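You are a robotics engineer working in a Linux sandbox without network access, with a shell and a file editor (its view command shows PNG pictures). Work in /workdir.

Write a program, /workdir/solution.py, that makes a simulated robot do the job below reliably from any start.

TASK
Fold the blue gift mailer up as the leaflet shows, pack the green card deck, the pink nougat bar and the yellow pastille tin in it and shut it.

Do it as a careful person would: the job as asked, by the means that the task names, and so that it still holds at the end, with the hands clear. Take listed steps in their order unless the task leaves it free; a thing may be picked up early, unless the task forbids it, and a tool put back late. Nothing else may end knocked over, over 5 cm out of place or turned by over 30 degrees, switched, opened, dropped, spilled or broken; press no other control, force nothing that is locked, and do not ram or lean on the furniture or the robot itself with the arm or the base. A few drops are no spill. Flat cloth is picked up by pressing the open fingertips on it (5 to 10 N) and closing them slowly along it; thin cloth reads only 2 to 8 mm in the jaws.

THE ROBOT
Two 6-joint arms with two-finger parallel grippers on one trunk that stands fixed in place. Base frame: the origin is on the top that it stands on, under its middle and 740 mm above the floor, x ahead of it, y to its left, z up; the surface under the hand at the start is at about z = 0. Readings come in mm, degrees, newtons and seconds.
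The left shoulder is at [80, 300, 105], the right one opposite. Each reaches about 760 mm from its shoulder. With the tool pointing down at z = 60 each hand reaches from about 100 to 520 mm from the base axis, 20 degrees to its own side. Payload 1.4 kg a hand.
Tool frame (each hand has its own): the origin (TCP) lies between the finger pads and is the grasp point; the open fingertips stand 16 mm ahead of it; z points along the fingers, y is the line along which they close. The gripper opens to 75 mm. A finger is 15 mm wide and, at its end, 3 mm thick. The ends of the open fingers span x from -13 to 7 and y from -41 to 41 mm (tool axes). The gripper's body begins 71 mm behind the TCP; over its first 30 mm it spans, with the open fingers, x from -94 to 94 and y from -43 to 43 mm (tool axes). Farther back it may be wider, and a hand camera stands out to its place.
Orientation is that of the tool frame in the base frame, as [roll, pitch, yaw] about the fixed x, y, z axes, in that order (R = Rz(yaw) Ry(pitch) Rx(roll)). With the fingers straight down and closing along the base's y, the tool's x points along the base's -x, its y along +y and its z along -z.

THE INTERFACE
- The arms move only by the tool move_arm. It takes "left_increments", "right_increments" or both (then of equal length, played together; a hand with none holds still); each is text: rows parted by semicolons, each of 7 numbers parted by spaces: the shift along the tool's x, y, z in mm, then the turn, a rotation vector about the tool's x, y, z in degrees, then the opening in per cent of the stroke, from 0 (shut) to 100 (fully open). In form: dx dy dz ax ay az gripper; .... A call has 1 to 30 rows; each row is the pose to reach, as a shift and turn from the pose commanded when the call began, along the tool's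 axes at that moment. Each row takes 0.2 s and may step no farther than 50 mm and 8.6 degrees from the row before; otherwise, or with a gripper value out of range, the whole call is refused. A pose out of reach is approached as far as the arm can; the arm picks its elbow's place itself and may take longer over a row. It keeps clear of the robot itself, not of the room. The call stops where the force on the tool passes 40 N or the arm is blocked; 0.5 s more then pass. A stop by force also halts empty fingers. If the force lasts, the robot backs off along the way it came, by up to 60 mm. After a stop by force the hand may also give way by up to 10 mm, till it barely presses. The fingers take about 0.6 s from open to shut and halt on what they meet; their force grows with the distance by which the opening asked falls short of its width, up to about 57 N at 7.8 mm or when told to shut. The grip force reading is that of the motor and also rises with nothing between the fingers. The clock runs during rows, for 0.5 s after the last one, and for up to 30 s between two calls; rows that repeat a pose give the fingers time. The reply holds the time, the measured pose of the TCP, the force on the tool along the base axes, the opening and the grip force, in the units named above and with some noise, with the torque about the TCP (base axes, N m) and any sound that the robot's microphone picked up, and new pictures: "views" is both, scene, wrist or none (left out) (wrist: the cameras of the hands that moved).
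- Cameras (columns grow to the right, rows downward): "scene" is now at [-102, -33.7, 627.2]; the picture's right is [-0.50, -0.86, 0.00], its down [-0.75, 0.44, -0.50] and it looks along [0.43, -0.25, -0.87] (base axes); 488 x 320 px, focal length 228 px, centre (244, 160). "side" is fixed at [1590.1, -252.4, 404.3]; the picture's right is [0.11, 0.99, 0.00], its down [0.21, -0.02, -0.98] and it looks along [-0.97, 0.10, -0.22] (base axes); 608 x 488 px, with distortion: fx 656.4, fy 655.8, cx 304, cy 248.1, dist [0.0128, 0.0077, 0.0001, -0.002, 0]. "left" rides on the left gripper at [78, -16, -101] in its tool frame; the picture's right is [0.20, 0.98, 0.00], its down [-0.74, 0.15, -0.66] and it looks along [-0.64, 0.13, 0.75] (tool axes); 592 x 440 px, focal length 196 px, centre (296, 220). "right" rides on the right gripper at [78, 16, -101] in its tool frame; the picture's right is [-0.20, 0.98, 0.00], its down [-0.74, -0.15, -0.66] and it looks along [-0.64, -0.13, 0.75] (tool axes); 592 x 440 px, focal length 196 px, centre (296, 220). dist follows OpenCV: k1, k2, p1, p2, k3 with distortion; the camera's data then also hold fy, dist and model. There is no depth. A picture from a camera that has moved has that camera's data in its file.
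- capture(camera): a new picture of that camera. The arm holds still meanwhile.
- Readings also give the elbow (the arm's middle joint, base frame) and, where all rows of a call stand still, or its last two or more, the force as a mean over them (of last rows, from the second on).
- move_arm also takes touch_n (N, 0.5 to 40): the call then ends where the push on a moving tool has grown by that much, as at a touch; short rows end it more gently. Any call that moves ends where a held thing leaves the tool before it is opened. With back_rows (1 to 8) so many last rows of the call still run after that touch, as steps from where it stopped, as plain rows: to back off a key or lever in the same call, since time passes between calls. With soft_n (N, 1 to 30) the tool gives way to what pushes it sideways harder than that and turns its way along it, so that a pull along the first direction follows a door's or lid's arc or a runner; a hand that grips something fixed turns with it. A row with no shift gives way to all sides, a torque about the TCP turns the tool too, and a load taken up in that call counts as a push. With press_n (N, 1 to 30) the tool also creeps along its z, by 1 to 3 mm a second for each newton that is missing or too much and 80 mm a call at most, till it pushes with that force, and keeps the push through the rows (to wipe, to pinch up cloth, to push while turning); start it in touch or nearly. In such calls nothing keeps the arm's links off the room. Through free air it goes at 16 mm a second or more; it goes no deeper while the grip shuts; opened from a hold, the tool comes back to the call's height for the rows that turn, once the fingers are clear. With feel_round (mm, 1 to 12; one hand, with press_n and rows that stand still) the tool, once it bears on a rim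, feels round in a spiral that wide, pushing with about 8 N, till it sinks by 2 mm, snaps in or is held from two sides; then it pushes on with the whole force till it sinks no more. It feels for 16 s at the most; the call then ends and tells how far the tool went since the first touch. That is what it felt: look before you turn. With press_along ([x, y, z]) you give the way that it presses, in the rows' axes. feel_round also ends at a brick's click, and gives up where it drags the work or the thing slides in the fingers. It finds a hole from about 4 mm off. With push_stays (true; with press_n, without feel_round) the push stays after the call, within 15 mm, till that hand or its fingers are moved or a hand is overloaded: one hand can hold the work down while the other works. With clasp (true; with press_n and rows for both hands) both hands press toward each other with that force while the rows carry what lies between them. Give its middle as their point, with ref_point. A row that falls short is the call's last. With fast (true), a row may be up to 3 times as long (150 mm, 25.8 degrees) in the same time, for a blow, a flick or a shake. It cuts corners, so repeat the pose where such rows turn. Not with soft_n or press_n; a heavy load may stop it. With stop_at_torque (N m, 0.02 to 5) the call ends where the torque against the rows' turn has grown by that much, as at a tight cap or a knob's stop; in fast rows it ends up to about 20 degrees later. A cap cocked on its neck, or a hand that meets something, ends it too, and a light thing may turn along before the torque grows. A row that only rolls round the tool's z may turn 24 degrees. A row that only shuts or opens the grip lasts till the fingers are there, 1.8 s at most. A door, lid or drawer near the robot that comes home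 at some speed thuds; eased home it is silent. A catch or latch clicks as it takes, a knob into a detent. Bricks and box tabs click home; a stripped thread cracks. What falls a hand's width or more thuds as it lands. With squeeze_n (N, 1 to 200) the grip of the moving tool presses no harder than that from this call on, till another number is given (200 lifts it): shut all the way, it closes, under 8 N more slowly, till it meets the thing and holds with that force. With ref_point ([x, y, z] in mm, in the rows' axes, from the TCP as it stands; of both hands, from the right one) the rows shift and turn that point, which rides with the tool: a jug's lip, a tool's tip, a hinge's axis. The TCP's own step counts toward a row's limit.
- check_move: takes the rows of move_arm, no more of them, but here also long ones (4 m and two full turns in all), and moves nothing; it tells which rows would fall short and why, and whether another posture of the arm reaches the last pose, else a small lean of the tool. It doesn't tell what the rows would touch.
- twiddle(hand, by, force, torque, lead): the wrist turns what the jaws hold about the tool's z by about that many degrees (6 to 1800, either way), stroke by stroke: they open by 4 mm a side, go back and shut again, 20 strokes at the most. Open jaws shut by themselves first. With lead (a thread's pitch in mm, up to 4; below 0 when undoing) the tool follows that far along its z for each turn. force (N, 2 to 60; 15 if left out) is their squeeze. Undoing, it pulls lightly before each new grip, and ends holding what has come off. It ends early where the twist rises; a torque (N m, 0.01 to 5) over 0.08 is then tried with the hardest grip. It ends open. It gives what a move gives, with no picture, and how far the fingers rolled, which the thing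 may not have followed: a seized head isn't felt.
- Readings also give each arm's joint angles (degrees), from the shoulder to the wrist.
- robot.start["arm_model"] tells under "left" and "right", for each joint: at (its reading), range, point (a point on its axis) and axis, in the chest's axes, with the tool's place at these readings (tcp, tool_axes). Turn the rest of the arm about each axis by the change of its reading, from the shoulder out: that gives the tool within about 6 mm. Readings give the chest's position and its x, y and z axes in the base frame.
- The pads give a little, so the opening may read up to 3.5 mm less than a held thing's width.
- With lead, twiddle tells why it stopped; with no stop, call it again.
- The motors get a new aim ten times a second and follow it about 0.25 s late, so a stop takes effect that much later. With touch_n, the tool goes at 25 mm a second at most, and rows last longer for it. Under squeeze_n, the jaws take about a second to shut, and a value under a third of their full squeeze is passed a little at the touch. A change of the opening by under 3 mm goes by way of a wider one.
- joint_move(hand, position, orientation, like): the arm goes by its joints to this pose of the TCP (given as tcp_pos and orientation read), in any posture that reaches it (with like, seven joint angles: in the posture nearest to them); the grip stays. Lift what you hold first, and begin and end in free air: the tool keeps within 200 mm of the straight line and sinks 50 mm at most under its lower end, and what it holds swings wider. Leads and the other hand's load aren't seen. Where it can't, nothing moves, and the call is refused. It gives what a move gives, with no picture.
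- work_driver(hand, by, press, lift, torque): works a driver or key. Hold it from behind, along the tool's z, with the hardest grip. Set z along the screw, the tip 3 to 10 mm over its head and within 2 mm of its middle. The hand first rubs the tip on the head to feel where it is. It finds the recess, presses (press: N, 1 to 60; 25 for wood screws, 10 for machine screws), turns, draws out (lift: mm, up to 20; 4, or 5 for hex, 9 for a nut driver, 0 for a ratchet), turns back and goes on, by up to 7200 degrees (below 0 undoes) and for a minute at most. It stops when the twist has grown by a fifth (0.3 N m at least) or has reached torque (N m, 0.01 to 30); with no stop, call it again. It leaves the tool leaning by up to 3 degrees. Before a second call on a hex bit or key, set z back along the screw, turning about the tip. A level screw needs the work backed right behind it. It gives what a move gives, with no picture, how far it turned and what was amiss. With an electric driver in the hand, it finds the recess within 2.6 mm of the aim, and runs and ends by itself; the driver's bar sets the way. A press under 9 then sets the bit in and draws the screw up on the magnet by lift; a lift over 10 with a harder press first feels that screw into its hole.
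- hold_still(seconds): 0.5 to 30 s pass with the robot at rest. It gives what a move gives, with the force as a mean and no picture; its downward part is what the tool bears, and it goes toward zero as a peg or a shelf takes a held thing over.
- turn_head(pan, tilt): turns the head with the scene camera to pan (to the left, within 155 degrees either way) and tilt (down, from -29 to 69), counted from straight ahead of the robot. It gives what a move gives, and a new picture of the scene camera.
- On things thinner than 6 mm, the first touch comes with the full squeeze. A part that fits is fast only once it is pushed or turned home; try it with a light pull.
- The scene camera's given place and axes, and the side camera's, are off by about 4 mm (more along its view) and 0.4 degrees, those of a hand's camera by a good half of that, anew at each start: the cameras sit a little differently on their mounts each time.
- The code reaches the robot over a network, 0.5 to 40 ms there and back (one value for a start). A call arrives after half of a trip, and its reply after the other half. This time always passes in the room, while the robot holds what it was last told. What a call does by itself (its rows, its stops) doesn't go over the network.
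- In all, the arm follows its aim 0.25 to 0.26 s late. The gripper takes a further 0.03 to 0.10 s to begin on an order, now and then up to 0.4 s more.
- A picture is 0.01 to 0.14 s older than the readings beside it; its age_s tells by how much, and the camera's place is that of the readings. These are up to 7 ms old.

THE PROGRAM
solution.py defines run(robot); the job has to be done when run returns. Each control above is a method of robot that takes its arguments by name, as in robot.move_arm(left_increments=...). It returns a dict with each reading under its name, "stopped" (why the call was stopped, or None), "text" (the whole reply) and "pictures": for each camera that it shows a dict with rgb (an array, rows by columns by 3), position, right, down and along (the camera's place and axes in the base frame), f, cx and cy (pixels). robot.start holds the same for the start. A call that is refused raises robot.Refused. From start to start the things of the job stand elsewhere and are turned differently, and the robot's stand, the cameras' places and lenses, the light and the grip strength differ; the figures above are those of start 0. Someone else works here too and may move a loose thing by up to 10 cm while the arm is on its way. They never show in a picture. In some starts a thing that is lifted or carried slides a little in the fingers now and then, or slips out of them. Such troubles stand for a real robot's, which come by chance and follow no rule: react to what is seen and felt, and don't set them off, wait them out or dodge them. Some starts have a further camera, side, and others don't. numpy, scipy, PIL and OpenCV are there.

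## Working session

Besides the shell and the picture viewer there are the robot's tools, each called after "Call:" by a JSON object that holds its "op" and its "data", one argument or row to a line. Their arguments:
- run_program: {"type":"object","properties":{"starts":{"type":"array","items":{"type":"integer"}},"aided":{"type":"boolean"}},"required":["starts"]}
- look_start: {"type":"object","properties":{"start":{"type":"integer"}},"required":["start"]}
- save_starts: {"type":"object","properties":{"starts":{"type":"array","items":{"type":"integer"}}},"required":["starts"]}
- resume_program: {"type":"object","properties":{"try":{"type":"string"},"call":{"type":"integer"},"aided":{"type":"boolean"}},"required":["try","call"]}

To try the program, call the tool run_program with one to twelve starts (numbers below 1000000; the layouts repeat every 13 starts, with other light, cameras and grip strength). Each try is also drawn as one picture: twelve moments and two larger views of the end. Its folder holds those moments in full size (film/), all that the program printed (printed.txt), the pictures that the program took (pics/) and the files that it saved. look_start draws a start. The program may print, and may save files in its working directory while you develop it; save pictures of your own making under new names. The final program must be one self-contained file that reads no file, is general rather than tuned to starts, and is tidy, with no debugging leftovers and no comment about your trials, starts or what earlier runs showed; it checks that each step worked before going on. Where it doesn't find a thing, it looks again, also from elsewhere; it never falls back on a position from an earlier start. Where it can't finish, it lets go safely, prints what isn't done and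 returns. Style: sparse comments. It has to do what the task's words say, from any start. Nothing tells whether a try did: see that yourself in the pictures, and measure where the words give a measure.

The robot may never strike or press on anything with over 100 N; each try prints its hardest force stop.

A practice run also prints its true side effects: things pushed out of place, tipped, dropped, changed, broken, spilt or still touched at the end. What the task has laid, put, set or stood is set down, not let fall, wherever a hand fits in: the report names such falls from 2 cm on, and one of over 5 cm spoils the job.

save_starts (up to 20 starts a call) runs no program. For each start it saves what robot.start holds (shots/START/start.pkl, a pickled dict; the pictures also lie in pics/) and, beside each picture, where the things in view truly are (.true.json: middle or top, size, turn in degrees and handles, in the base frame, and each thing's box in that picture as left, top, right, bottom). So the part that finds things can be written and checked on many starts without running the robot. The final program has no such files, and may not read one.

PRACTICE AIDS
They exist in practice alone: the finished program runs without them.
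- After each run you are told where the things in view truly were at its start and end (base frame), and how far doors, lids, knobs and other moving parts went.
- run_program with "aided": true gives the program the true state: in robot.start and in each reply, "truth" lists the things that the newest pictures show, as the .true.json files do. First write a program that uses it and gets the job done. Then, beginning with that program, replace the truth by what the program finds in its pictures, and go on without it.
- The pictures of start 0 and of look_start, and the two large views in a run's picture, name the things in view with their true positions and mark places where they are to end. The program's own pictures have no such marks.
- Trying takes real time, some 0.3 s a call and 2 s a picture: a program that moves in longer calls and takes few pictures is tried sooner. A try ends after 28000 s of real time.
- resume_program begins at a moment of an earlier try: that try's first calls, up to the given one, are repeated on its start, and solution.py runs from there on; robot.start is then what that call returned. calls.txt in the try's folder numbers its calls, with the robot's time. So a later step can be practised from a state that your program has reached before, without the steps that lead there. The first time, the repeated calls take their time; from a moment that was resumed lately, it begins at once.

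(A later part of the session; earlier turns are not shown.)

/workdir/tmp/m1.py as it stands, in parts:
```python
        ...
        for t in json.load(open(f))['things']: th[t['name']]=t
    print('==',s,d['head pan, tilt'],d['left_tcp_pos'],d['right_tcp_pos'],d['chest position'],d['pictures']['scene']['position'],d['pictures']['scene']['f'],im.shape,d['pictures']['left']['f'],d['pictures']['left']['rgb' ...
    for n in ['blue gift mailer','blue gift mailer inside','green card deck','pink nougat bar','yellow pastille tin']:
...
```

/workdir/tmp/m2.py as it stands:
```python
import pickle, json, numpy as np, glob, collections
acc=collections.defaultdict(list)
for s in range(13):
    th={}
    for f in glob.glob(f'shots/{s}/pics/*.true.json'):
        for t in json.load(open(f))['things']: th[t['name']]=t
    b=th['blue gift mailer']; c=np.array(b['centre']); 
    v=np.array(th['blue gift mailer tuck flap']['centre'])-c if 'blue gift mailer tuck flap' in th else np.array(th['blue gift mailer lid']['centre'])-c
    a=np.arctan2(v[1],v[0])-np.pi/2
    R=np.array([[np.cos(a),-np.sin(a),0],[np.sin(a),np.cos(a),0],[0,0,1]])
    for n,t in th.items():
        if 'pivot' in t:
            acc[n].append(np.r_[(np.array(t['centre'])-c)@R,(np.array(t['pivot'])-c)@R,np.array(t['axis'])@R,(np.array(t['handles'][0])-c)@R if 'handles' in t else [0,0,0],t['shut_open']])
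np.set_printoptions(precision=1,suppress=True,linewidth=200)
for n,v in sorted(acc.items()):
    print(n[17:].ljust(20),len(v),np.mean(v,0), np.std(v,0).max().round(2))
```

```bash
cd /workdir && python3 - <<'E'
import re
s=open('tmp/m2.py').read()
s=re.sub(r"    v=np.array.*\n    a=.*\n","    a=np.radians(b['yaw'])\n",s)
open('tmp/m2.py','w').write(s)
E
python3 tmp/m2.py; python3 - <<'E'
import cv2
a=cv2.imread('/workdir/shots/4/pics/000_side.png')[120:400,320:608]
b=cv2.imread('/workdir/shots/6/pics/000_side.png')[120:400,320:608]
import numpy as np
cv2.imwrite('/workdir/tmp/a.png',cv2.resize(np.hstack([a,b]),None,fx=2.8,fy=2.8,interpolation=cv2.INTER_CUBIC))
ims=[cv2.imread(f'/workdir/shots/{s}/pics/000_right.png')[::-1,::-1] for s in (1,2,4,6,10,11)]
cv2.imwrite('/workdir/tmp/b.png',np.vstack([np.hstack(ims[:3]),np.hstack(ims[3:])]))
E
```

```text
back wall            11 [ 0.1 90.7  0.   0.1 54.   0.   1.  -0.   0.   0.   0.   0.  90.   0. ] 0.34
front wall           4 [ -0.1 -90.3   0.    0.2 -54.1   0.   -1.    0.    0.    0.    0.    0.   90.    0. ] 0.54
left back ear        13 [-113.8   89.4    0.   -89.7   91.3    0.     0.     1.     0.  -131.8   85.6    0.    90.     0. ] 0.69
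left front ear       7 [-114.3  -89.     0.   -90.1  -91.1    0.     0.     1.     0.  -132.1  -85.     0.    90.     0. ] 0.64
left inner wall      11 [-209.2    0.5    0.  -173.2    0.4    0.     0.     1.     0.  -237.6    0.5    0.    90.     0. ] 1.09
left lid wing        12 [-108.7  179.2    0.   -81.8  178.1    0.     0.     1.     0.  -137.7  188.7    0.    90.     0. ] 0.66
left outer wall      13 [-130.1    0.3    0.   -93.3    0.3    0.     0.     1.     0.     0.     0.     0.    90.     0. ] 0.55
left wall top        13 [-170.     0.4    0.  -166.4    0.1    0.     0.     1.     0.     0.     0.     0.    90.     0. ] 0.59
lid                  11 [  0.2 179.6   0.    0.1 126.9   0.    1.   -0.    0.    0.    0.    0.   90.    0. ] 0.5
right back ear       11 [114.1  88.9   0.   90.1  91.2   0.   -0.   -1.    0.  131.9  85.2   0.   90.    0. ] 0.59
right front ear      1 [114.2 -88.5   0.   90.1 -90.7   0.    0.   -1.    0.  132.2 -84.7   0.   90.    0. ] 0.0
right inner wall     5 [209.1  -0.3   0.  173.   -0.2   0.   -0.   -1.    0.  237.5  -0.1   0.   90.    0. ] 1.38
right lid wing       9 [109.5 178.6   0.   82.3 177.6   0.   -0.   -1.    0.  138.4 188.    0.   90.    0. ] 0.72
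right outer wall     5 [130.   -0.4   0.   93.3  -0.2   0.   -0.   -1.    0.    0.    0.    0.   90.    0. ] 0.61
right wall top       3 [170.   -0.4   0.  166.6  -0.6   0.   -0.   -1.    0.    0.    0.    0.   90.    0. ] 0.97
tuck flap            6 [  0.8 264.5   0.    0.7 231.6   0.    1.   -0.    0.    1.  289.7   0.   90.    0. ] 0.57
```

View /workdir/tmp/b.png

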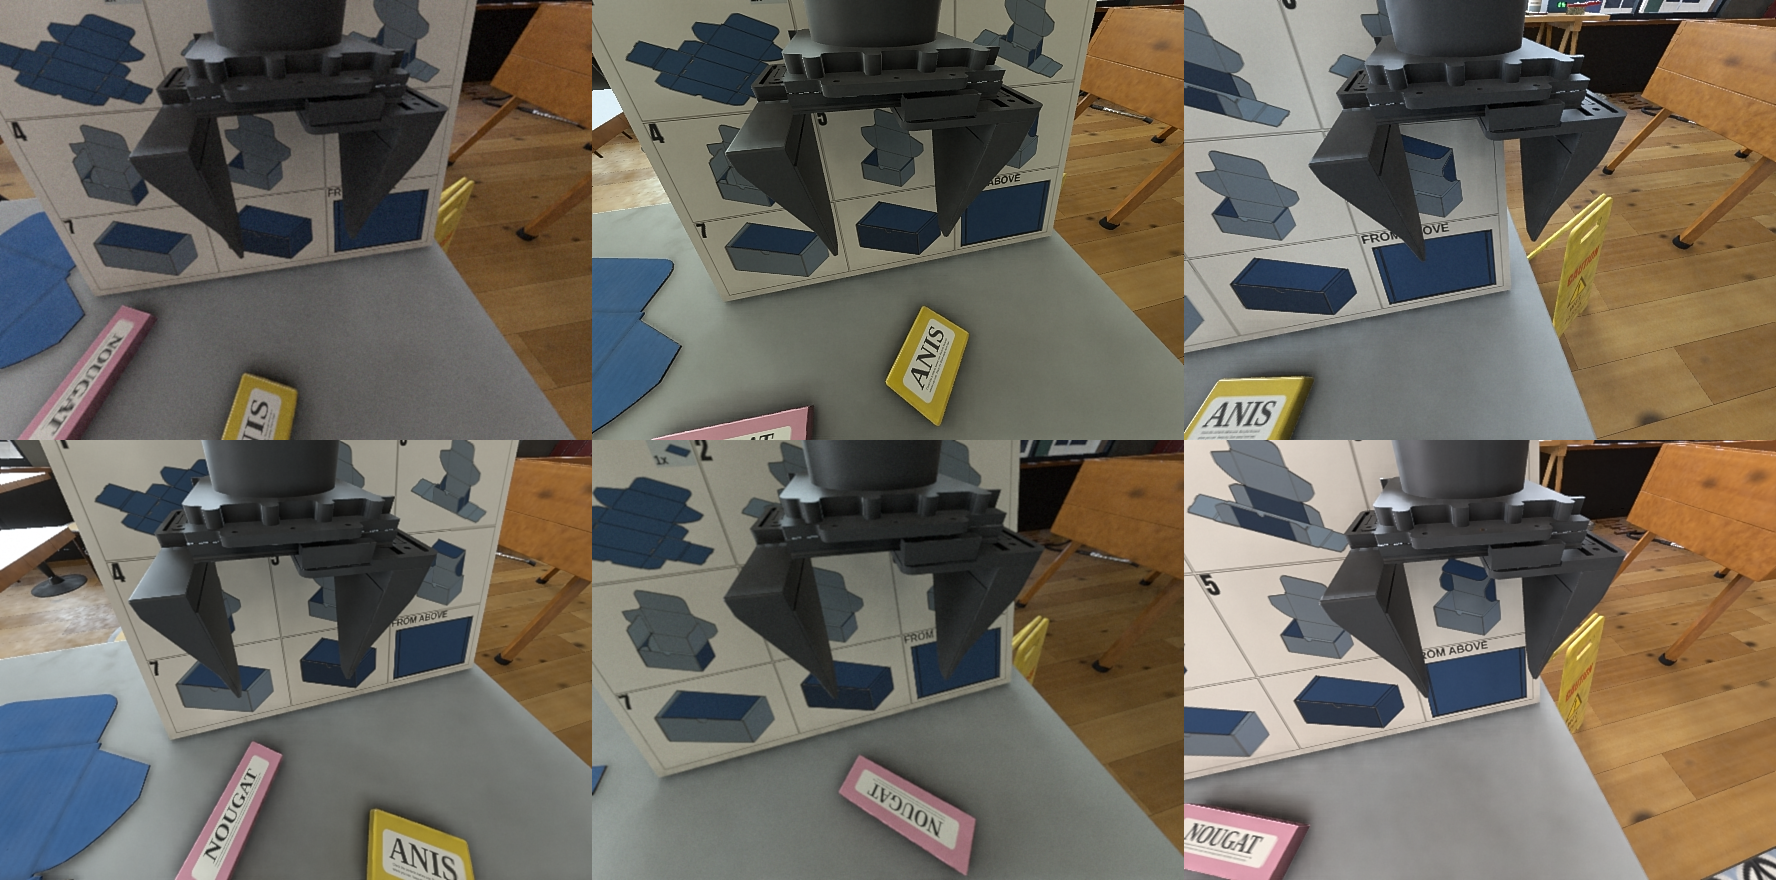

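```bash
mkdir -p /workdir/dev && cd /workdir && cat > dev/lib0.py <<'E'
import numpy as np, cv2, pickle
from scipy.spatial.transform import Rotation as Rot
np.set_printoptions(precision=1, suppress=True, linewidth=200)
def unit(v):
    v=np.asarray(v,float); return v/np.linalg.norm(v)
def rot(axis,deg): return Rot.from_rotvec(unit(axis)*np.radians(deg)).as_matrix()
def rz(d): return rot([0,0,1],d)
def frame(z,y):
    z=unit(z); y=np.asarray(y,float); y=unit(y-z*(y@z)); return np.column_stack([np.cross(y,z),y,z])
DOWN=frame([0,0,-1],[0,1,0])
def rpy(R): return Rot.from_matrix(R).as_euler('xyz',degrees=True)
def rv(R): return Rot.from_matrix(R).as_rotvec(degrees=True)
class Bot:
    def __init__(s,robot):
        s.r=robot; s.last=robot.start; s.log=[]; s.truth={}
        s.cmd={h:s.read(h) for h in('left','right')}
        s.grip={h:s.last[h+'_opening']/0.75 for h in('left','right')}
        s.n=0; s.took(robot.start,'start')
    def read(s,h):
        return np.array(s.last[h+'_tcp_pos'],float),Rot.from_euler('xyz',s.last[h+'_orientation'],degrees=True).as_matrix()
    def took(s,rep,tag=''):
        s.last={**s.last,**rep}
        tr=rep.get('truth') or []
        if isinstance(tr,dict): tr=tr.get('things',[])
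        for t in tr: s.truth[t['name'].replace('blue gift mailer','').strip() or 'base']=dict(t,n=s.n)
        s.log.append(dict(rep,tag=tag,cmd=dict(s.cmd))); s.n+=1
        return rep
    def rows(s,h,way,step,turn):
        p,R=s.cmd[h]; g=s.grip[h]; out=[]
        for w in way:
            q=p if w[0] is None else np.asarray(w[0],float); Q=R if len(w)<2 or w[1] is None else w[1]
            g=w[2] if len(w)>2 else g
            d=rv(R.T@Q); n=int(max(1,np.ceil(np.linalg.norm(q-p)/step),np.ceil(np.linalg.norm(d)/turn)))
            for i in range(1,n+1): out.append((p+(q-p)*i/n,R@Rot.from_rotvec(d*i/n,degrees=True).as_matrix(),g))
            p,R=q,Q
        return out
    def go(s,left=None,right=None,step=30,turn=7,views=None,tag='',**kw):
        plan={h:s.rows(h,w,step,turn) for h,w in(('left',left),('right',right)) if w}
        n=max(map(len,plan.values()))
        for v in plan.values(): v+= [v[-1]]*(n-len(v))
        for i in range(0,n,30):
            a={}
            for h,v in plan.items():
                p,R=s.cmd[h]
                a[h+'_increments']='; '.join(' '.join('%.3f'%x for x in np.r_[R.T@(q-p),rv(R.T@Q),np.clip(g,0,100)]) for q,Q,g in v[i:i+30])
                e=v[i:i+30][-1]; s.cmd[h]=e[:2]; s.grip[h]=e[2]
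            if views and i+30>=n: a['views']=views
            rep=s.took(s.r.move_arm(**a,**kw),tag)
            if rep['stopped']:
                print('STOP',rep['stopped'])
                for h in plan: s.cmd[h]=s.read(h)
                break
        for h in plan: s.show(h,tag)
        return rep
    def show(s,h,tag=''):
        p,R=s.read(h); c,C=s.cmd[h]
        snd=[l for l in s.last['text'].split('\n') if 'sound' in l.lower() or 'heard' in l.lower()]
        print(s.n-1,tag,h[0],'p',p,'err',p-c,rv(R@C.T),'F',np.array(s.last[h+'_contact_force']),'o',s.last[h+'_opening'],*snd)
    def jump(s,h,p,R,**kw):
        s.cmd[h]=(np.asarray(p,float),R)
        rep=s.took(s.r.joint_move(hand=h,position=list(map(float,p)),orientation=list(map(float,rpy(R))),**kw),'jump'); s.show(h,'jump'); return rep
    def snap(s,c,tag=''): return s.took(s.r.capture(camera=c),tag)
    def angles(s,cam='scene'):
        if cam: s.snap(cam)
        b=s.truth.get('base',{})
        print('   T',b.get('centre'),b.get('yaw'),b.get('tilt'),{''.join(w[0] for w in k.split()):t['now'] for k,t in s.truth.items() if 'now' in t and t['n']==s.n-1 and abs(t['now'])>0.4})
    def save(s): pickle.dump(s.log,open('log.pkl','wb'))
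E
cat > dev/e1.py <<'E'
def run(robot):
    b=Bot(robot)
    try:
        print([a for a in dir(robot) if not a.startswith('_')])
        print(type(robot.start.get('truth')))
        r=b.jump('right',[280,-300,170],DOWN); print(r['text']); print(r.keys())
        R=rot([0,1,0],-45)@DOWN
        for p in ([330,-260,190],[330,-400,190],[300,-200,110],[300,-380,110]):
            r=b.go(right=[(p,R)],views='wrist')
        print(r['text']); print(r.keys())
        b.go(right=[([280,-300,170],DOWN)])
        c=np.array(b.truth['base']['centre'],float); c[2]=0; B=rz(b.truth['base']['yaw'])
        b.jump('left',[380,280,160],DOWN)
        for q,yaw in (([0,200,90],-30),([-100,150,40],-30),([100,150,40],-30),([-170,-10,40],-50),([0,-10,60],-50),([170,-10,40],-50),([-100,-90,60],-70),([0,0,150],-50)):
            r=b.go(left=[(c+B@q,rz(yaw)@rot([0,1,0],10)@DOWN)],views='wrist'); print(r['left_joint angles'])
        print(robot.check_move(left_increments='0 0 -300 0 0 0 100'))
    finally: b.save()
E
cat dev/lib0.py dev/e1.py > solution.py
```

```text
(no output)
```

Call:
{"op": "run_program", "data": {
  "starts": [3],
  "aided": true
}}

```text
start 3: the program ran to its end; ended at 24 s after 16 calls; force stops 0; side effects: none; picture: runs/002_start3/film.png
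truly, at the start (base frame, mm): blue gift mailer middle [184.0, 52.0, 2.0], turned -112.0 degrees; green card deck middle [422.0, 190.0, 8.0], turned 55.0 degrees; blue gift mailer inside top [188.0, 50.0, 3.0], turned -112.0 degrees; pink nougat bar middle [229.0, -412.0, 8.0], turned 85.0 degrees; yellow pastille tin middle [254.0, -214.0, 8.0], turned 125.0 degrees; mailer leaflet middle [428.0, -342.0, 133.0], turned -94.0 degrees; blue gift mailer left inner wall middle [262.0, 246.0, 2.0], turned to 0.0 degrees (shut 90.0, open 0.0); blue gift mailer left wall top middle [248.0, 209.0, 2.0], turned to 0.0 degrees (shut 90.0, open 0.0); blue gift mailer right lid wing middle [309.0, -116.0, 2.0], turned to 0.0 degrees (shut 90.0, open 0.0); blue gift mailer left back ear middle [309.0, 124.0, 2.0], turned to 0.0 degrees (shut 90.0, open 0.0); blue gift mailer left outer wall middle [233.0, 172.0, 2.0], turned to -0.0 degrees (shut 90.0, open 0.0); blue gift mailer left lid wing middle [391.0, 86.0, 2.0], turned to 0.0 degrees (shut 90.0, open 0.0); blue gift mailer right back ear middle [224.0, -87.0, 2.0], turned to 0.0 degrees (shut 90.0, open 0.0); blue gift mailer right inner wall middle [106.0, -142.0, 2.0], turned to 0.0 degrees (shut 90.0, open 0.0); blue gift mailer right wall top middle [121.0, -106.0, 2.0], turned to 0.0 degrees (shut 90.0, open 0.0); blue gift mailer left front ear middle [144.0, 191.0, 2.0], turned to -0.0 degrees (shut 90.0, open 0.0)
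truly, at the end (base frame, mm): blue gift mailer middle [184.0, 52.0, 2.0], turned -112.0 degrees; green card deck middle [422.0, 190.0, 8.0], turned 55.0 degrees; blue gift mailer inside top [188.0, 50.0, 3.0], turned -112.0 degrees; pink nougat bar middle [229.0, -412.0, 8.0], turned 85.0 degrees; yellow pastille tin middle [254.0, -214.0, 8.0], turned 125.0 degrees; mailer leaflet middle [428.0, -342.0, 133.0], turned -94.0 degrees; oak napkin tray middle [210.0, 635.0, 18.0], turned -90.0 degrees; blue gift mailer right lid wing middle [309.0, -116.0, 2.0], turned to 0.0 degrees (shut 90.0, open 0.0); blue gift mailer right back ear middle [224.0, -87.0, 2.0], turned to 0.0 degrees (shut 90.0, open 0.0); blue gift mailer left inner wall middle [262.0, 246.0, 2.0], turned to 0.0 degrees (shut 90.0, open 0.0); blue gift mailer right inner wall middle [106.0, -142.0, 2.0], turned to 0.0 degrees (shut 90.0, open 0.0); blue gift mailer right wall top middle [121.0, -106.0, 2.0], turned to 0.0 degrees (shut 90.0, open 0.0); blue gift mailer left wall top middle [248.0, 209.0, 2.0], turned to 0.0 degrees (shut 90.0, open 0.0); blue gift mailer right outer wall middle [136.0, -69.0, 2.0], turned to -0.0 degrees (shut 90.0, open 0.0); blue gift mailer left front ear middle [144.0, 191.0, 2.0], turned to -0.0 degrees (shut 90.0, open 0.0); blue gift mailer lid middle [351.0, -15.0, 2.0], turned to -0.0 degrees (shut 90.0, open 0.0)
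truly, parts that move: blue gift mailer left inner wall turns from 90 (shut) to 0 (open) degrees: 0 at the start, 0 to 0 on the way, 0 at the end; blue gift mailer left wall top turns from 90 (shut) to 0 (open) degrees: 0 at the start, 0 to 0 on the way, 0 at the end; blue gift mailer right lid wing turns from 90 (shut) to 0 (open) degrees: 0 at the start, 0 to 0 on the way, 0 at the end; blue gift mailer left back ear turns from 90 (shut) to 0 (open) degrees: 0 at the start, 0 to 0 on the way, 0 at the end; blue gift mailer left outer wall turns from 90 (shut) to 0 (open) degrees: -0 at the start, -0 to -0 on the way, -0 at the end; blue gift mailer left lid wing turns from 90 (shut) to 0 (open) degrees: 0 at the start, 0 to 0 on the way, 0 at the end; blue gift mailer right back ear turns from 90 (shut) to 0 (open) degrees: 0 at the start, 0 to 0 on the way, 0 at the end; blue gift mailer right inner wall turns from 90 (shut) to 0 (open) degrees: 0 at the start, 0 to 0 on the way, 0 at the end
0, 81.0], 'yaw': -112.0}, {'name': 'pink nougat bar', 'centre': [229.0, -412.0, 8.0], 'size': [115.0, 36.0, 16.0], 'yaw': 85.0, 'tilt': 0, 'foot_top_z': [0.0, 16.0]}, {'name': 'yellow pastille tin', 'centre': [254.0, -214.0, 8.0], 'size': [75.0, 50.0, 16.0], 'yaw': 125.0, 'tilt': 0, 'foot_top_z': [0.0, 16.0]}, {'name': 'mailer leaflet', 'centre': [428.0, -342.0, 133.0], 'size': [420.0, 193.0, 265.0], 'yaw': -94.0, 'tilt': 0, 'foot_top_z': [0.0, 265.0]}, {'name': 'oak napkin tray', 'centre': [210.0, 635.0, 18.0], 'size': [206.0, 458.0, 36.0], 'yaw': -90.0, 'tilt': 0, 'foot_top_z': [0.0, 36.0]}, {'name': 'blue gift mailer right lid wing', 'centre': [309.0, -116.0, 2.0], 'handles': [[307.0, -147.0, 2.0]], 'moves': 'turns', 'axis': [-0.93, 0.37, 0.0], 'pivot': [319.0, -91.0, 2.0], 'now':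 0.0, 'shut_open': [90.0, 0.0]}, {'name': 'blue gift mailer right back ear', 'centre': [224.0, -87.0, 2.0], 'handles': [[214.0, -103.0, 2.0]], 'moves': 'turns', 'axis': [-0.93, 0.37, 0.0], 'pivot': [235.0, -66.0, 2.0], 'now': 0.0, 'shut_open': [90.0, 0.0]}, {'name': 'blue gift mailer left inner wall', 'centre': [262.0, 246.0, 2.0], 'handles': [[273.0, 272.0, 2.0]], 'moves': 'turns', 'axis': [0.93, -0.37, 0.0], 'pivot': [249.0, 212.0, 2.0], 'now': 0.0, 'shut_open': [90.0, 0.0]}, {'name': 'blue gift mailer right inner wall', 'centre': [106.0, -142.0, 2.0], 'handles': [[96.0, -169.0, 2.0]], 'moves': 'turns', 'axis': [-0.93, 0.37, 0.0], 'pivot': [120.0, -109.0, 2.0], 'now': 0.0, 'shut_open': [90.0, 0.0]}, {'name': 'blue gift mailer right wall top', 'centre': [121.0, -106.0, 2.0], 'moves': 'turns', 'axis': [-0.93, 0.37, 0.0], 'pivot': [122.0, -103.0, 2.0], 'now': 0.0, 'shut_open': [90.0, 0.0]}, {'name': 'blue gift mailer left wall top', 'centre': [248.0, 209.0, 2.0], 'moves': 'turns', 'axis': [0.93, -0.37, 0.0], 'pivot': [246.0, 206.0, 2.0], 'now': 0.0, 'shut_open': [90.0, 0.0]}, {'name': 'blue gift mailer right outer wall', 'centre': [136.0, -69.0, 2.0], 'moves': 'turns', 'axis': [-0.93, 0.37, 0.0], 'pivot': [149.0, -35.0, 2.0], 'now': -0.0, 'shut_open': [90.0, 0.0]}, {'name': 'blue gift mailer left front ear', 'centre': [144.0, 191.0, 2.0], 'handles': [[154.0, 206.0, 2.0]], 'moves': 'turns', 'axis': [0.93, -0.37, 0.0], 'pivot': [133.0, 169.0, 2.0], 'now': -0.0, 'shut_open': [90.0, 0.0]}, {'name': 'blue gift mailer lid', 'centre': [351.0, -15.0, 2.0], 'moves': 'turns', 'axis': [-0.37, -0.93, 0.0], 'pivot': [302.0, 4.0, 2.0], 'now': -0.0, 'shut_open': [90.0, 0.0]}], 'pictures': {}}
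```

```bash
cd /workdir; ls runs/002_start3 runs/002_start3/*/ | head -70 | tr '\n' ' '; cut -c1-400 runs/002_start3/printed.txt | grep -v '^left_\|^chest'; head -5 runs/002_start3/calls.txt | cut -c1-200
```

```text
runs/002_start3: calls.txt film film.png log.pkl pics printed.txt solution.py  runs/002_start3/film/: 00_0s.png 01_0s.png 02_6s.png 03_6s.png 04_12s.png 05_12s.png 06_19s.png 07_19s.png 08_24s.png 09_24s.png 10_24s.png 11_24s.png  runs/002_start3/pics/: 000_left.json 000_left.png 000_right.json 000_right.png 000_scene.json 000_scene.png 000_side.json 000_side.png 002_right.json 002_right.png 003_right.json 003_right.png 004_right.json 004_right.png 006_right.json 006_right.png 009_left.json 009_left.png 011_left.json 011_left.png 012_left.json 012_left.png 013_left.json 013_left.png 015_left.json 015_left.png 016_left.json 016_left.png 017_left.json 017_left.png 018_left.json 018_left.png ['Refused', 'start']
<class 'list'>
1 jump r p [ 280.8 -299.9  169.2] err [ 0.8  0.1 -0.8] [0.1 0.  0. ] F [ 0.3 -0.1 -1.9] o 75.0
clock: 0.8
right_tcp_pos: [280.8, -299.9, 169.2]
right_orientation: [179.9, 0.0, -180.0]
right_contact_force: [0.3, -0.1, -1.9]
right_wrist_torque: [0.02, -0.07, -0.02]
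right_opening: 75.0
right_grip_force: 0.1
right_joint angles: [0.0, -0.9, 0.0, 95.4, 85.5, 89.9, 0.0]
right_elbow: [76.0, -300.0, 369.1]
head pan, tilt: [-4.8, 62.7]
dict_keys(['stopped', 'text', 'clock', 'left_tcp_pos', 'left_orientation', 'left_contact_force', 'left_wrist_torque', 'left_opening', 'left_grip_force', 'left_joint angles', 'left_elbow', 'right_tcp_pos', 'right_orientation', 'right_contact_force', 'right_wrist_torque', 'right_opening', 'right_grip_force', 'right_joint angles', 'right_elbow', 'chest position', 'chest axes', 'head pan, tilt', 'trut
2  r p [ 330.5 -259.6  191.2] err [0.5 0.4 1.2] [-0.1  0.2  0.1] F [0.7 0.7 2.3] o 75.0
3  r p [ 330.2 -401.2  188.8] err [ 0.2 -1.2 -1.2] [-0.2 -0.1 -0.5] F [-1.4  0.2 -0.5] o 75.0
4  r p [ 299.8 -198.9  108.5] err [-0.2  1.1 -1.5] [-0.1  0.1  0.1] F [0.1 0.1 0.4] o 75.0
5  r p [ 300.1 -381.3  109.9] err [ 0.1 -1.3 -0.1] [-0.2  0.  -0.4] F [0.6 0.  1.1] o 75.0
clock: 8.1
right_tcp_pos: [300.1, -381.3, 109.9]
right_orientation: [-179.7, 45.0, 179.8]
right_contact_force: [0.6, 0.0, 1.1]
right_wrist_torque: [0.02, 0.01, -0.05]
right_opening: 75.0
right_grip_force: 0.0
right_joint angles: [-27.6, -34.2, 0.0, 140.1, 32.3, 71.3, -20.0]
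right_elbow: [-54.1, -241.0, 322.9]
right joints allow a turn about the tool's z of: [150.0, -100.0]
head pan, tilt: [-4.8, 62.7]
dict_keys(['stopped', 'text', 'clock', 'left_tcp_pos', 'left_orientation', 'left_contact_force', 'left_wrist_torque', 'left_opening', 'left_grip_force', 'left_joint angles', 'left_elbow', 'right_tcp_pos', 'right_orientation', 'right_contact_force', 'right_wrist_torque', 'right_opening', 'right_grip_force', 'right_joint angles', 'right_elbow', "right joints allow a turn about the tool's z of", 'che
6  r p [ 280.2 -299.8  169.9] err [ 0.2  0.2 -0.1] [0.2 0.1 0.3] F [-0.9 -0.3 -0.5] o 75.0
7 jump l p [380.3 279.9 159.3] err [ 0.3 -0.1 -0.7] [-0.1 -0.1 -0. ] F [-1.6  0.8 -1.2] o 75.0
8  l p [374.9 153.2 128.1] err [  5.5 176.1  38.1] [-2.  -6.2 17.2] F [-2.7  1.8 -1.3] o 75.0
[23.5, 30.9, 0.0, 65.2, 87.4, 89.7, 10.8]
9  l p [338.4 254.   72.8] err [-22.1 165.5  32.8] [-1.9 -5.8 17.4] F [ 2.8 -0.8  0.6] o 75.0
[10.0, 16.5, 0.0, 98.4, 69.0, 90.5, -2.4]
10  l p [324.3  56.8  71.2] err [ 38.7 153.7  31.2] [-2.  -6.1 17.2] F [-2.3  1.6 -0.6] o 75.0
[38.9, 32.2, 0.0, 76.1, 75.1, 88.8, 26.2]
11  l p [186.8 337.   56. ] err [-51.6 123.6  16. ] [-1.7 -5.9 17.4] F [ 1.3 -0.4  0.9] o 75.0
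[0.0, -20.0, 0.0, 137.8, 64.7, 94.6, -32.4]
12  l p [184.6 317.2  58.2] err [  9.9 261.5  -1.8] [-1.7 -5.9 17.2] F [ 0.9  0.  -0.1] o 75.0
[6.7, -20.3, 0.0, 137.5, 65.8, 94.3, -25.8]
13  l p [184.7 317.2  58.2] err [ 73.7 419.1  18.2] [-1.7 -5.9 17.2] F [ 0.6  0.  -0.3] o 75.0
[6.6, -20.3, 0.0, 137.5, 65.8, 94.3, -25.9]
14  l p [129.4 577.2  68.7] err [ -8.6 398.8   8.7] [-1.7 -5.7 18.4] F [-1.5 -1.5 -0.6] o 75.0
[-66.2, -6.2, 0.0, 124.8, 55.1, 93.2, -117.6]
15  l p [202.7 474.2 167.5] err [ 18.7 422.2  17.5] [-1.9 -5.7 18.5] F [-1.2  0.5 -1.1] o 75.0
[-36.5, -7.9, 0.0, 103.1, 84.3, 95.0, -67.8]
{'stopped': None, 'text': 'left hand would fall short: row 1 (row 1: joint 4 at its end (1 is at the shoulder); short by 284.0 mm and 0.0 degrees; no clear posture reaches the last pose from here)', 'left hand would fall short': 'row 1 (row 1: joint 4 at its end (1 is at the shoulder); short by 284.0 mm and 0.0 degrees; no clear posture reaches the last pose from here)', 'truth': [{'name': 'blue g
1 0.8 s joint_move
2 2.7 s move_arm
3 4.3 s move_arm
4 6.4 s move_arm
5 8.1 s move_arm
```

```bash
cd /workdir && cat > dev/mont.py <<'E'
import sys,cv2,numpy as np
# usage: mont.py out cols scale files...   (wrist pictures are turned upright)
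out,cols,sc=sys.argv[1],int(sys.argv[2]),float(sys.argv[3])
ims=[]
for f in sys.argv[4:]:
    crop=None
    if '@' in f: f,c=f.split('@'); crop=list(map(int,c.split(',')))
    im=cv2.imread(f)
    if f.endswith(('_left.png','_right.png')): im=im[::-1,::-1].copy()
    if crop: im=im[crop[1]:crop[3],crop[0]:crop[2]]
    im=cv2.resize(im,None,fx=sc,fy=sc,interpolation=cv2.INTER_CUBIC if sc>1 else cv2.INTER_AREA)
    cv2.putText(im,f.split('/')[-1][:-4],(3,14),0,0.5,(0,0,255),1); ims.append(im)
H=max(i.shape[0] for i in ims);W=max(i.shape[1] for i in ims)
ims=[cv2.copyMakeBorder(i,0,H-i.shape[0],0,W-i.shape[1],0) for i in ims]
while len(ims)%cols: ims.append(ims[0]*0)
cv2.imwrite(out,np.vstack([np.hstack(ims[i:i+cols]) for i in range(0,len(ims),cols)]))
E
python3 - <<'E'
import pickle
L=pickle.load(open('/workdir/runs/002_start3/log.pkl','rb'))
for i in (8,11,13):
    print({k:v for k,v in L[i].items() if k not in L[0]}, L[i]['stopped'],L[i]['clock'])
E
python3 dev/mont.py tmp/a.png 2 1.4 runs/002_start3/pics/00[2346]_right.png
```

```text
{'left hand out of reach, approached as far as the arm can': 'row 5 (row 5: joint 4 at its end (1 is at the shoulder); short by 9.0 mm and 1.0 degrees)', "left joints allow a turn about the tool's z of": [130.0, -110.0]} None 12.3
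{"left joints allow a turn about the tool's z of": [50.0, 0.0]} None 18.5
{'left hand out of reach, approached as far as the arm can': "row 1 (row 1: the arm would meet the robot's body; short by 29.0 mm and 0.0 degrees)", "left joints allow a turn about the tool's z of": [30.0, 0.0]} None 20.0
```

View /workdir/tmp/a.png

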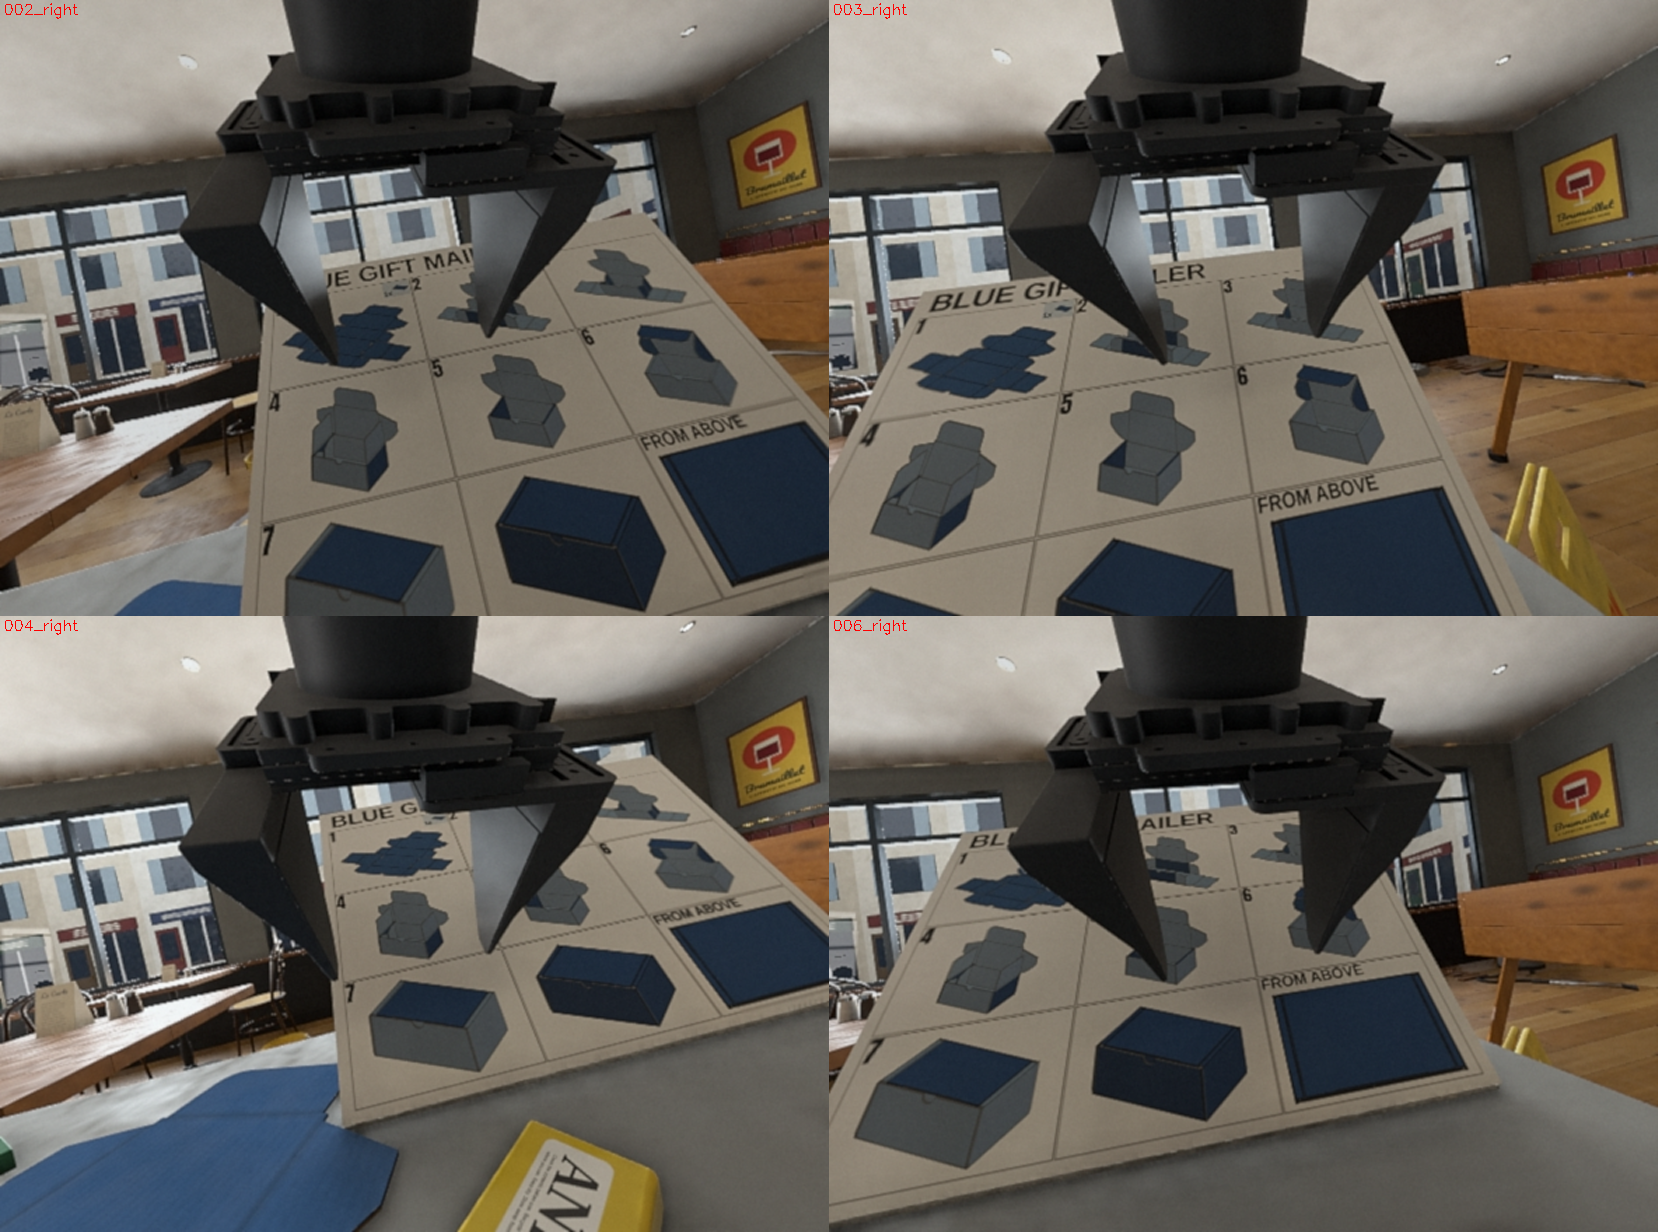

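```bash
cd /workdir && python3 dev/mont.py tmp/a.png 2 1.3 runs/002_start3/pics/0{09,11,12,13}_left.png
```

```text
(no output)
```

View /workdir/tmp/a.png

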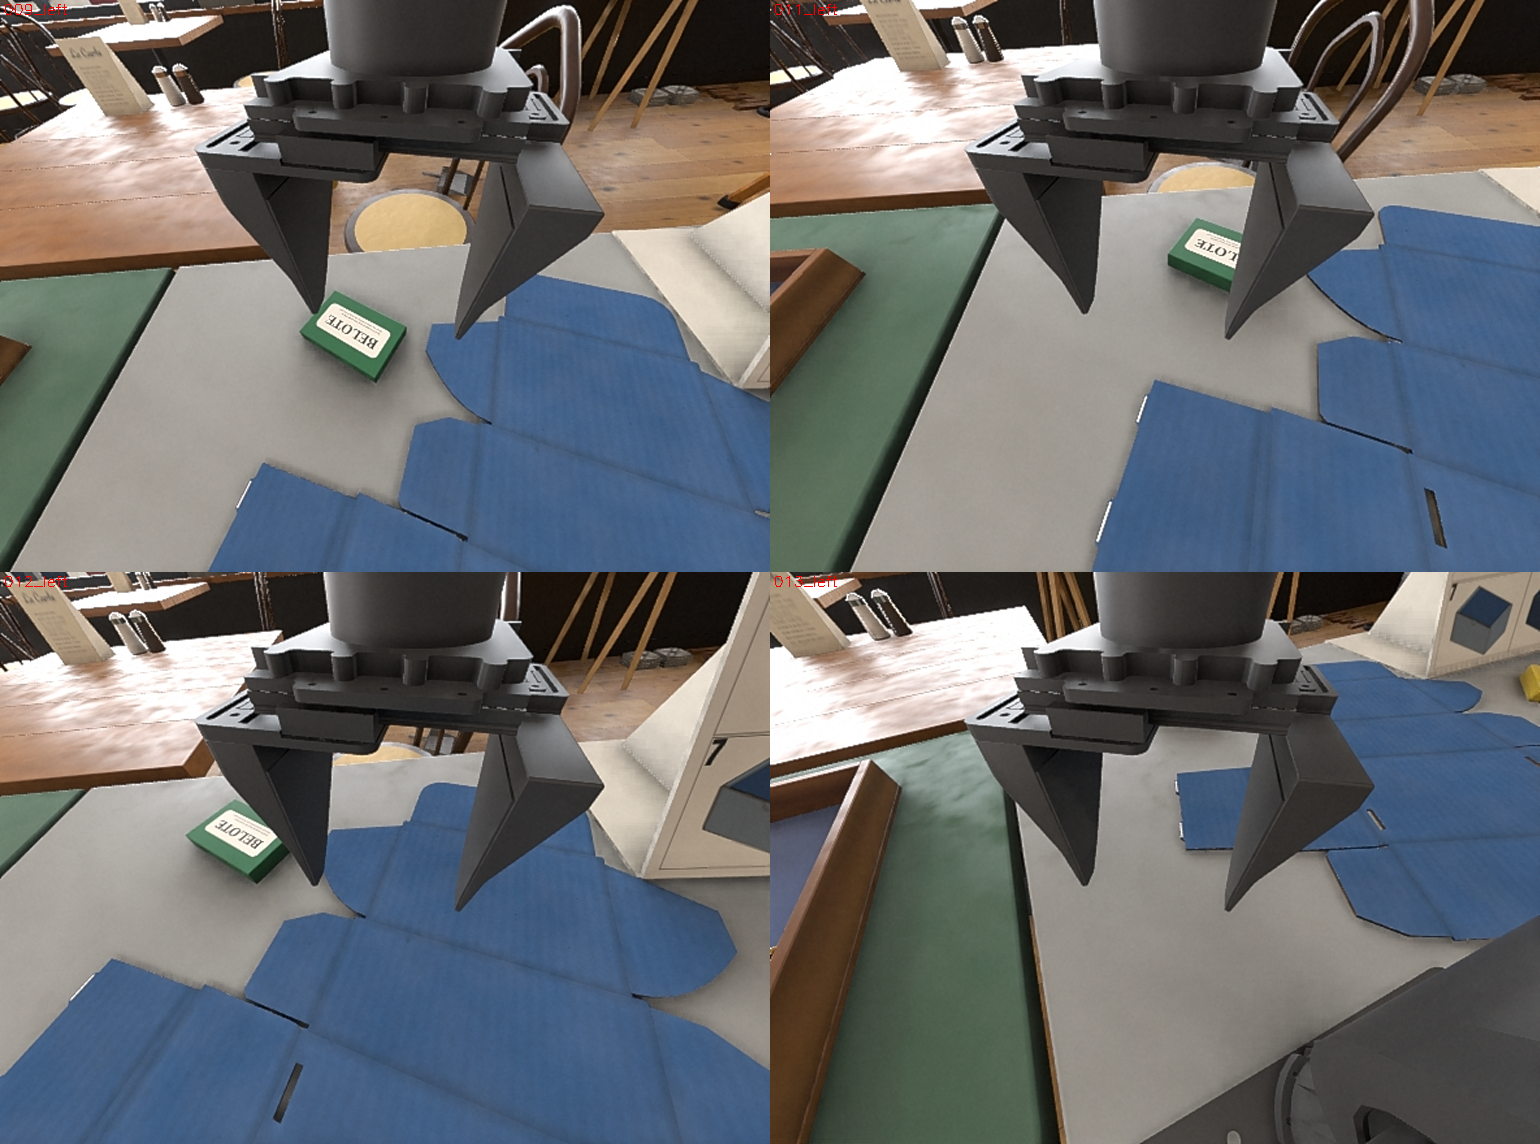

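```bash
cd /workdir && cat > tmp/m3.py <<'E'
import pickle, json, numpy as np, cv2, glob
def proj(c,P):
    d=P-c['position']; z=d@c['along']; return np.stack([c['cx']+c['f']*(d@c['right'])/z,c['cy']+c['f']*(d@c['down'])/z],-1)
ims=[]
for s in range(13):
    d=pickle.load(open(f'shots/{s}/start.pkl','rb')); c=d['pictures']['scene']
    X,Y=np.meshgrid(np.arange(800,-200,-3.),np.arange(650,-650,-3.),indexing='ij')
    uv=proj(c,np.stack([X,Y,0*X],-1)).astype(np.float32)
    im=cv2.remap(c['rgb'],uv[...,0],uv[...,1],1)
    for x in range(0,800,100):
        for y in range(-600,601,100): cv2.circle(im,(int((650-y)/3),int((800-x)/3)),1 if y else 2,(255,0,0),-1)
    cv2.putText(im,str(s),(5,20),0,0.7,(255,0,0),2); ims.append(im)
ims=[ims[i] for i in (0,5,7,8,12,1,2,3,4,6,10,11)]
cv2.imwrite('tmp/a.png',np.vstack([np.hstack(ims[i:i+4]) for i in range(0,12,4)])[:,:,::-1])
E
python3 tmp/m3.py
```

```text
(no output)
```

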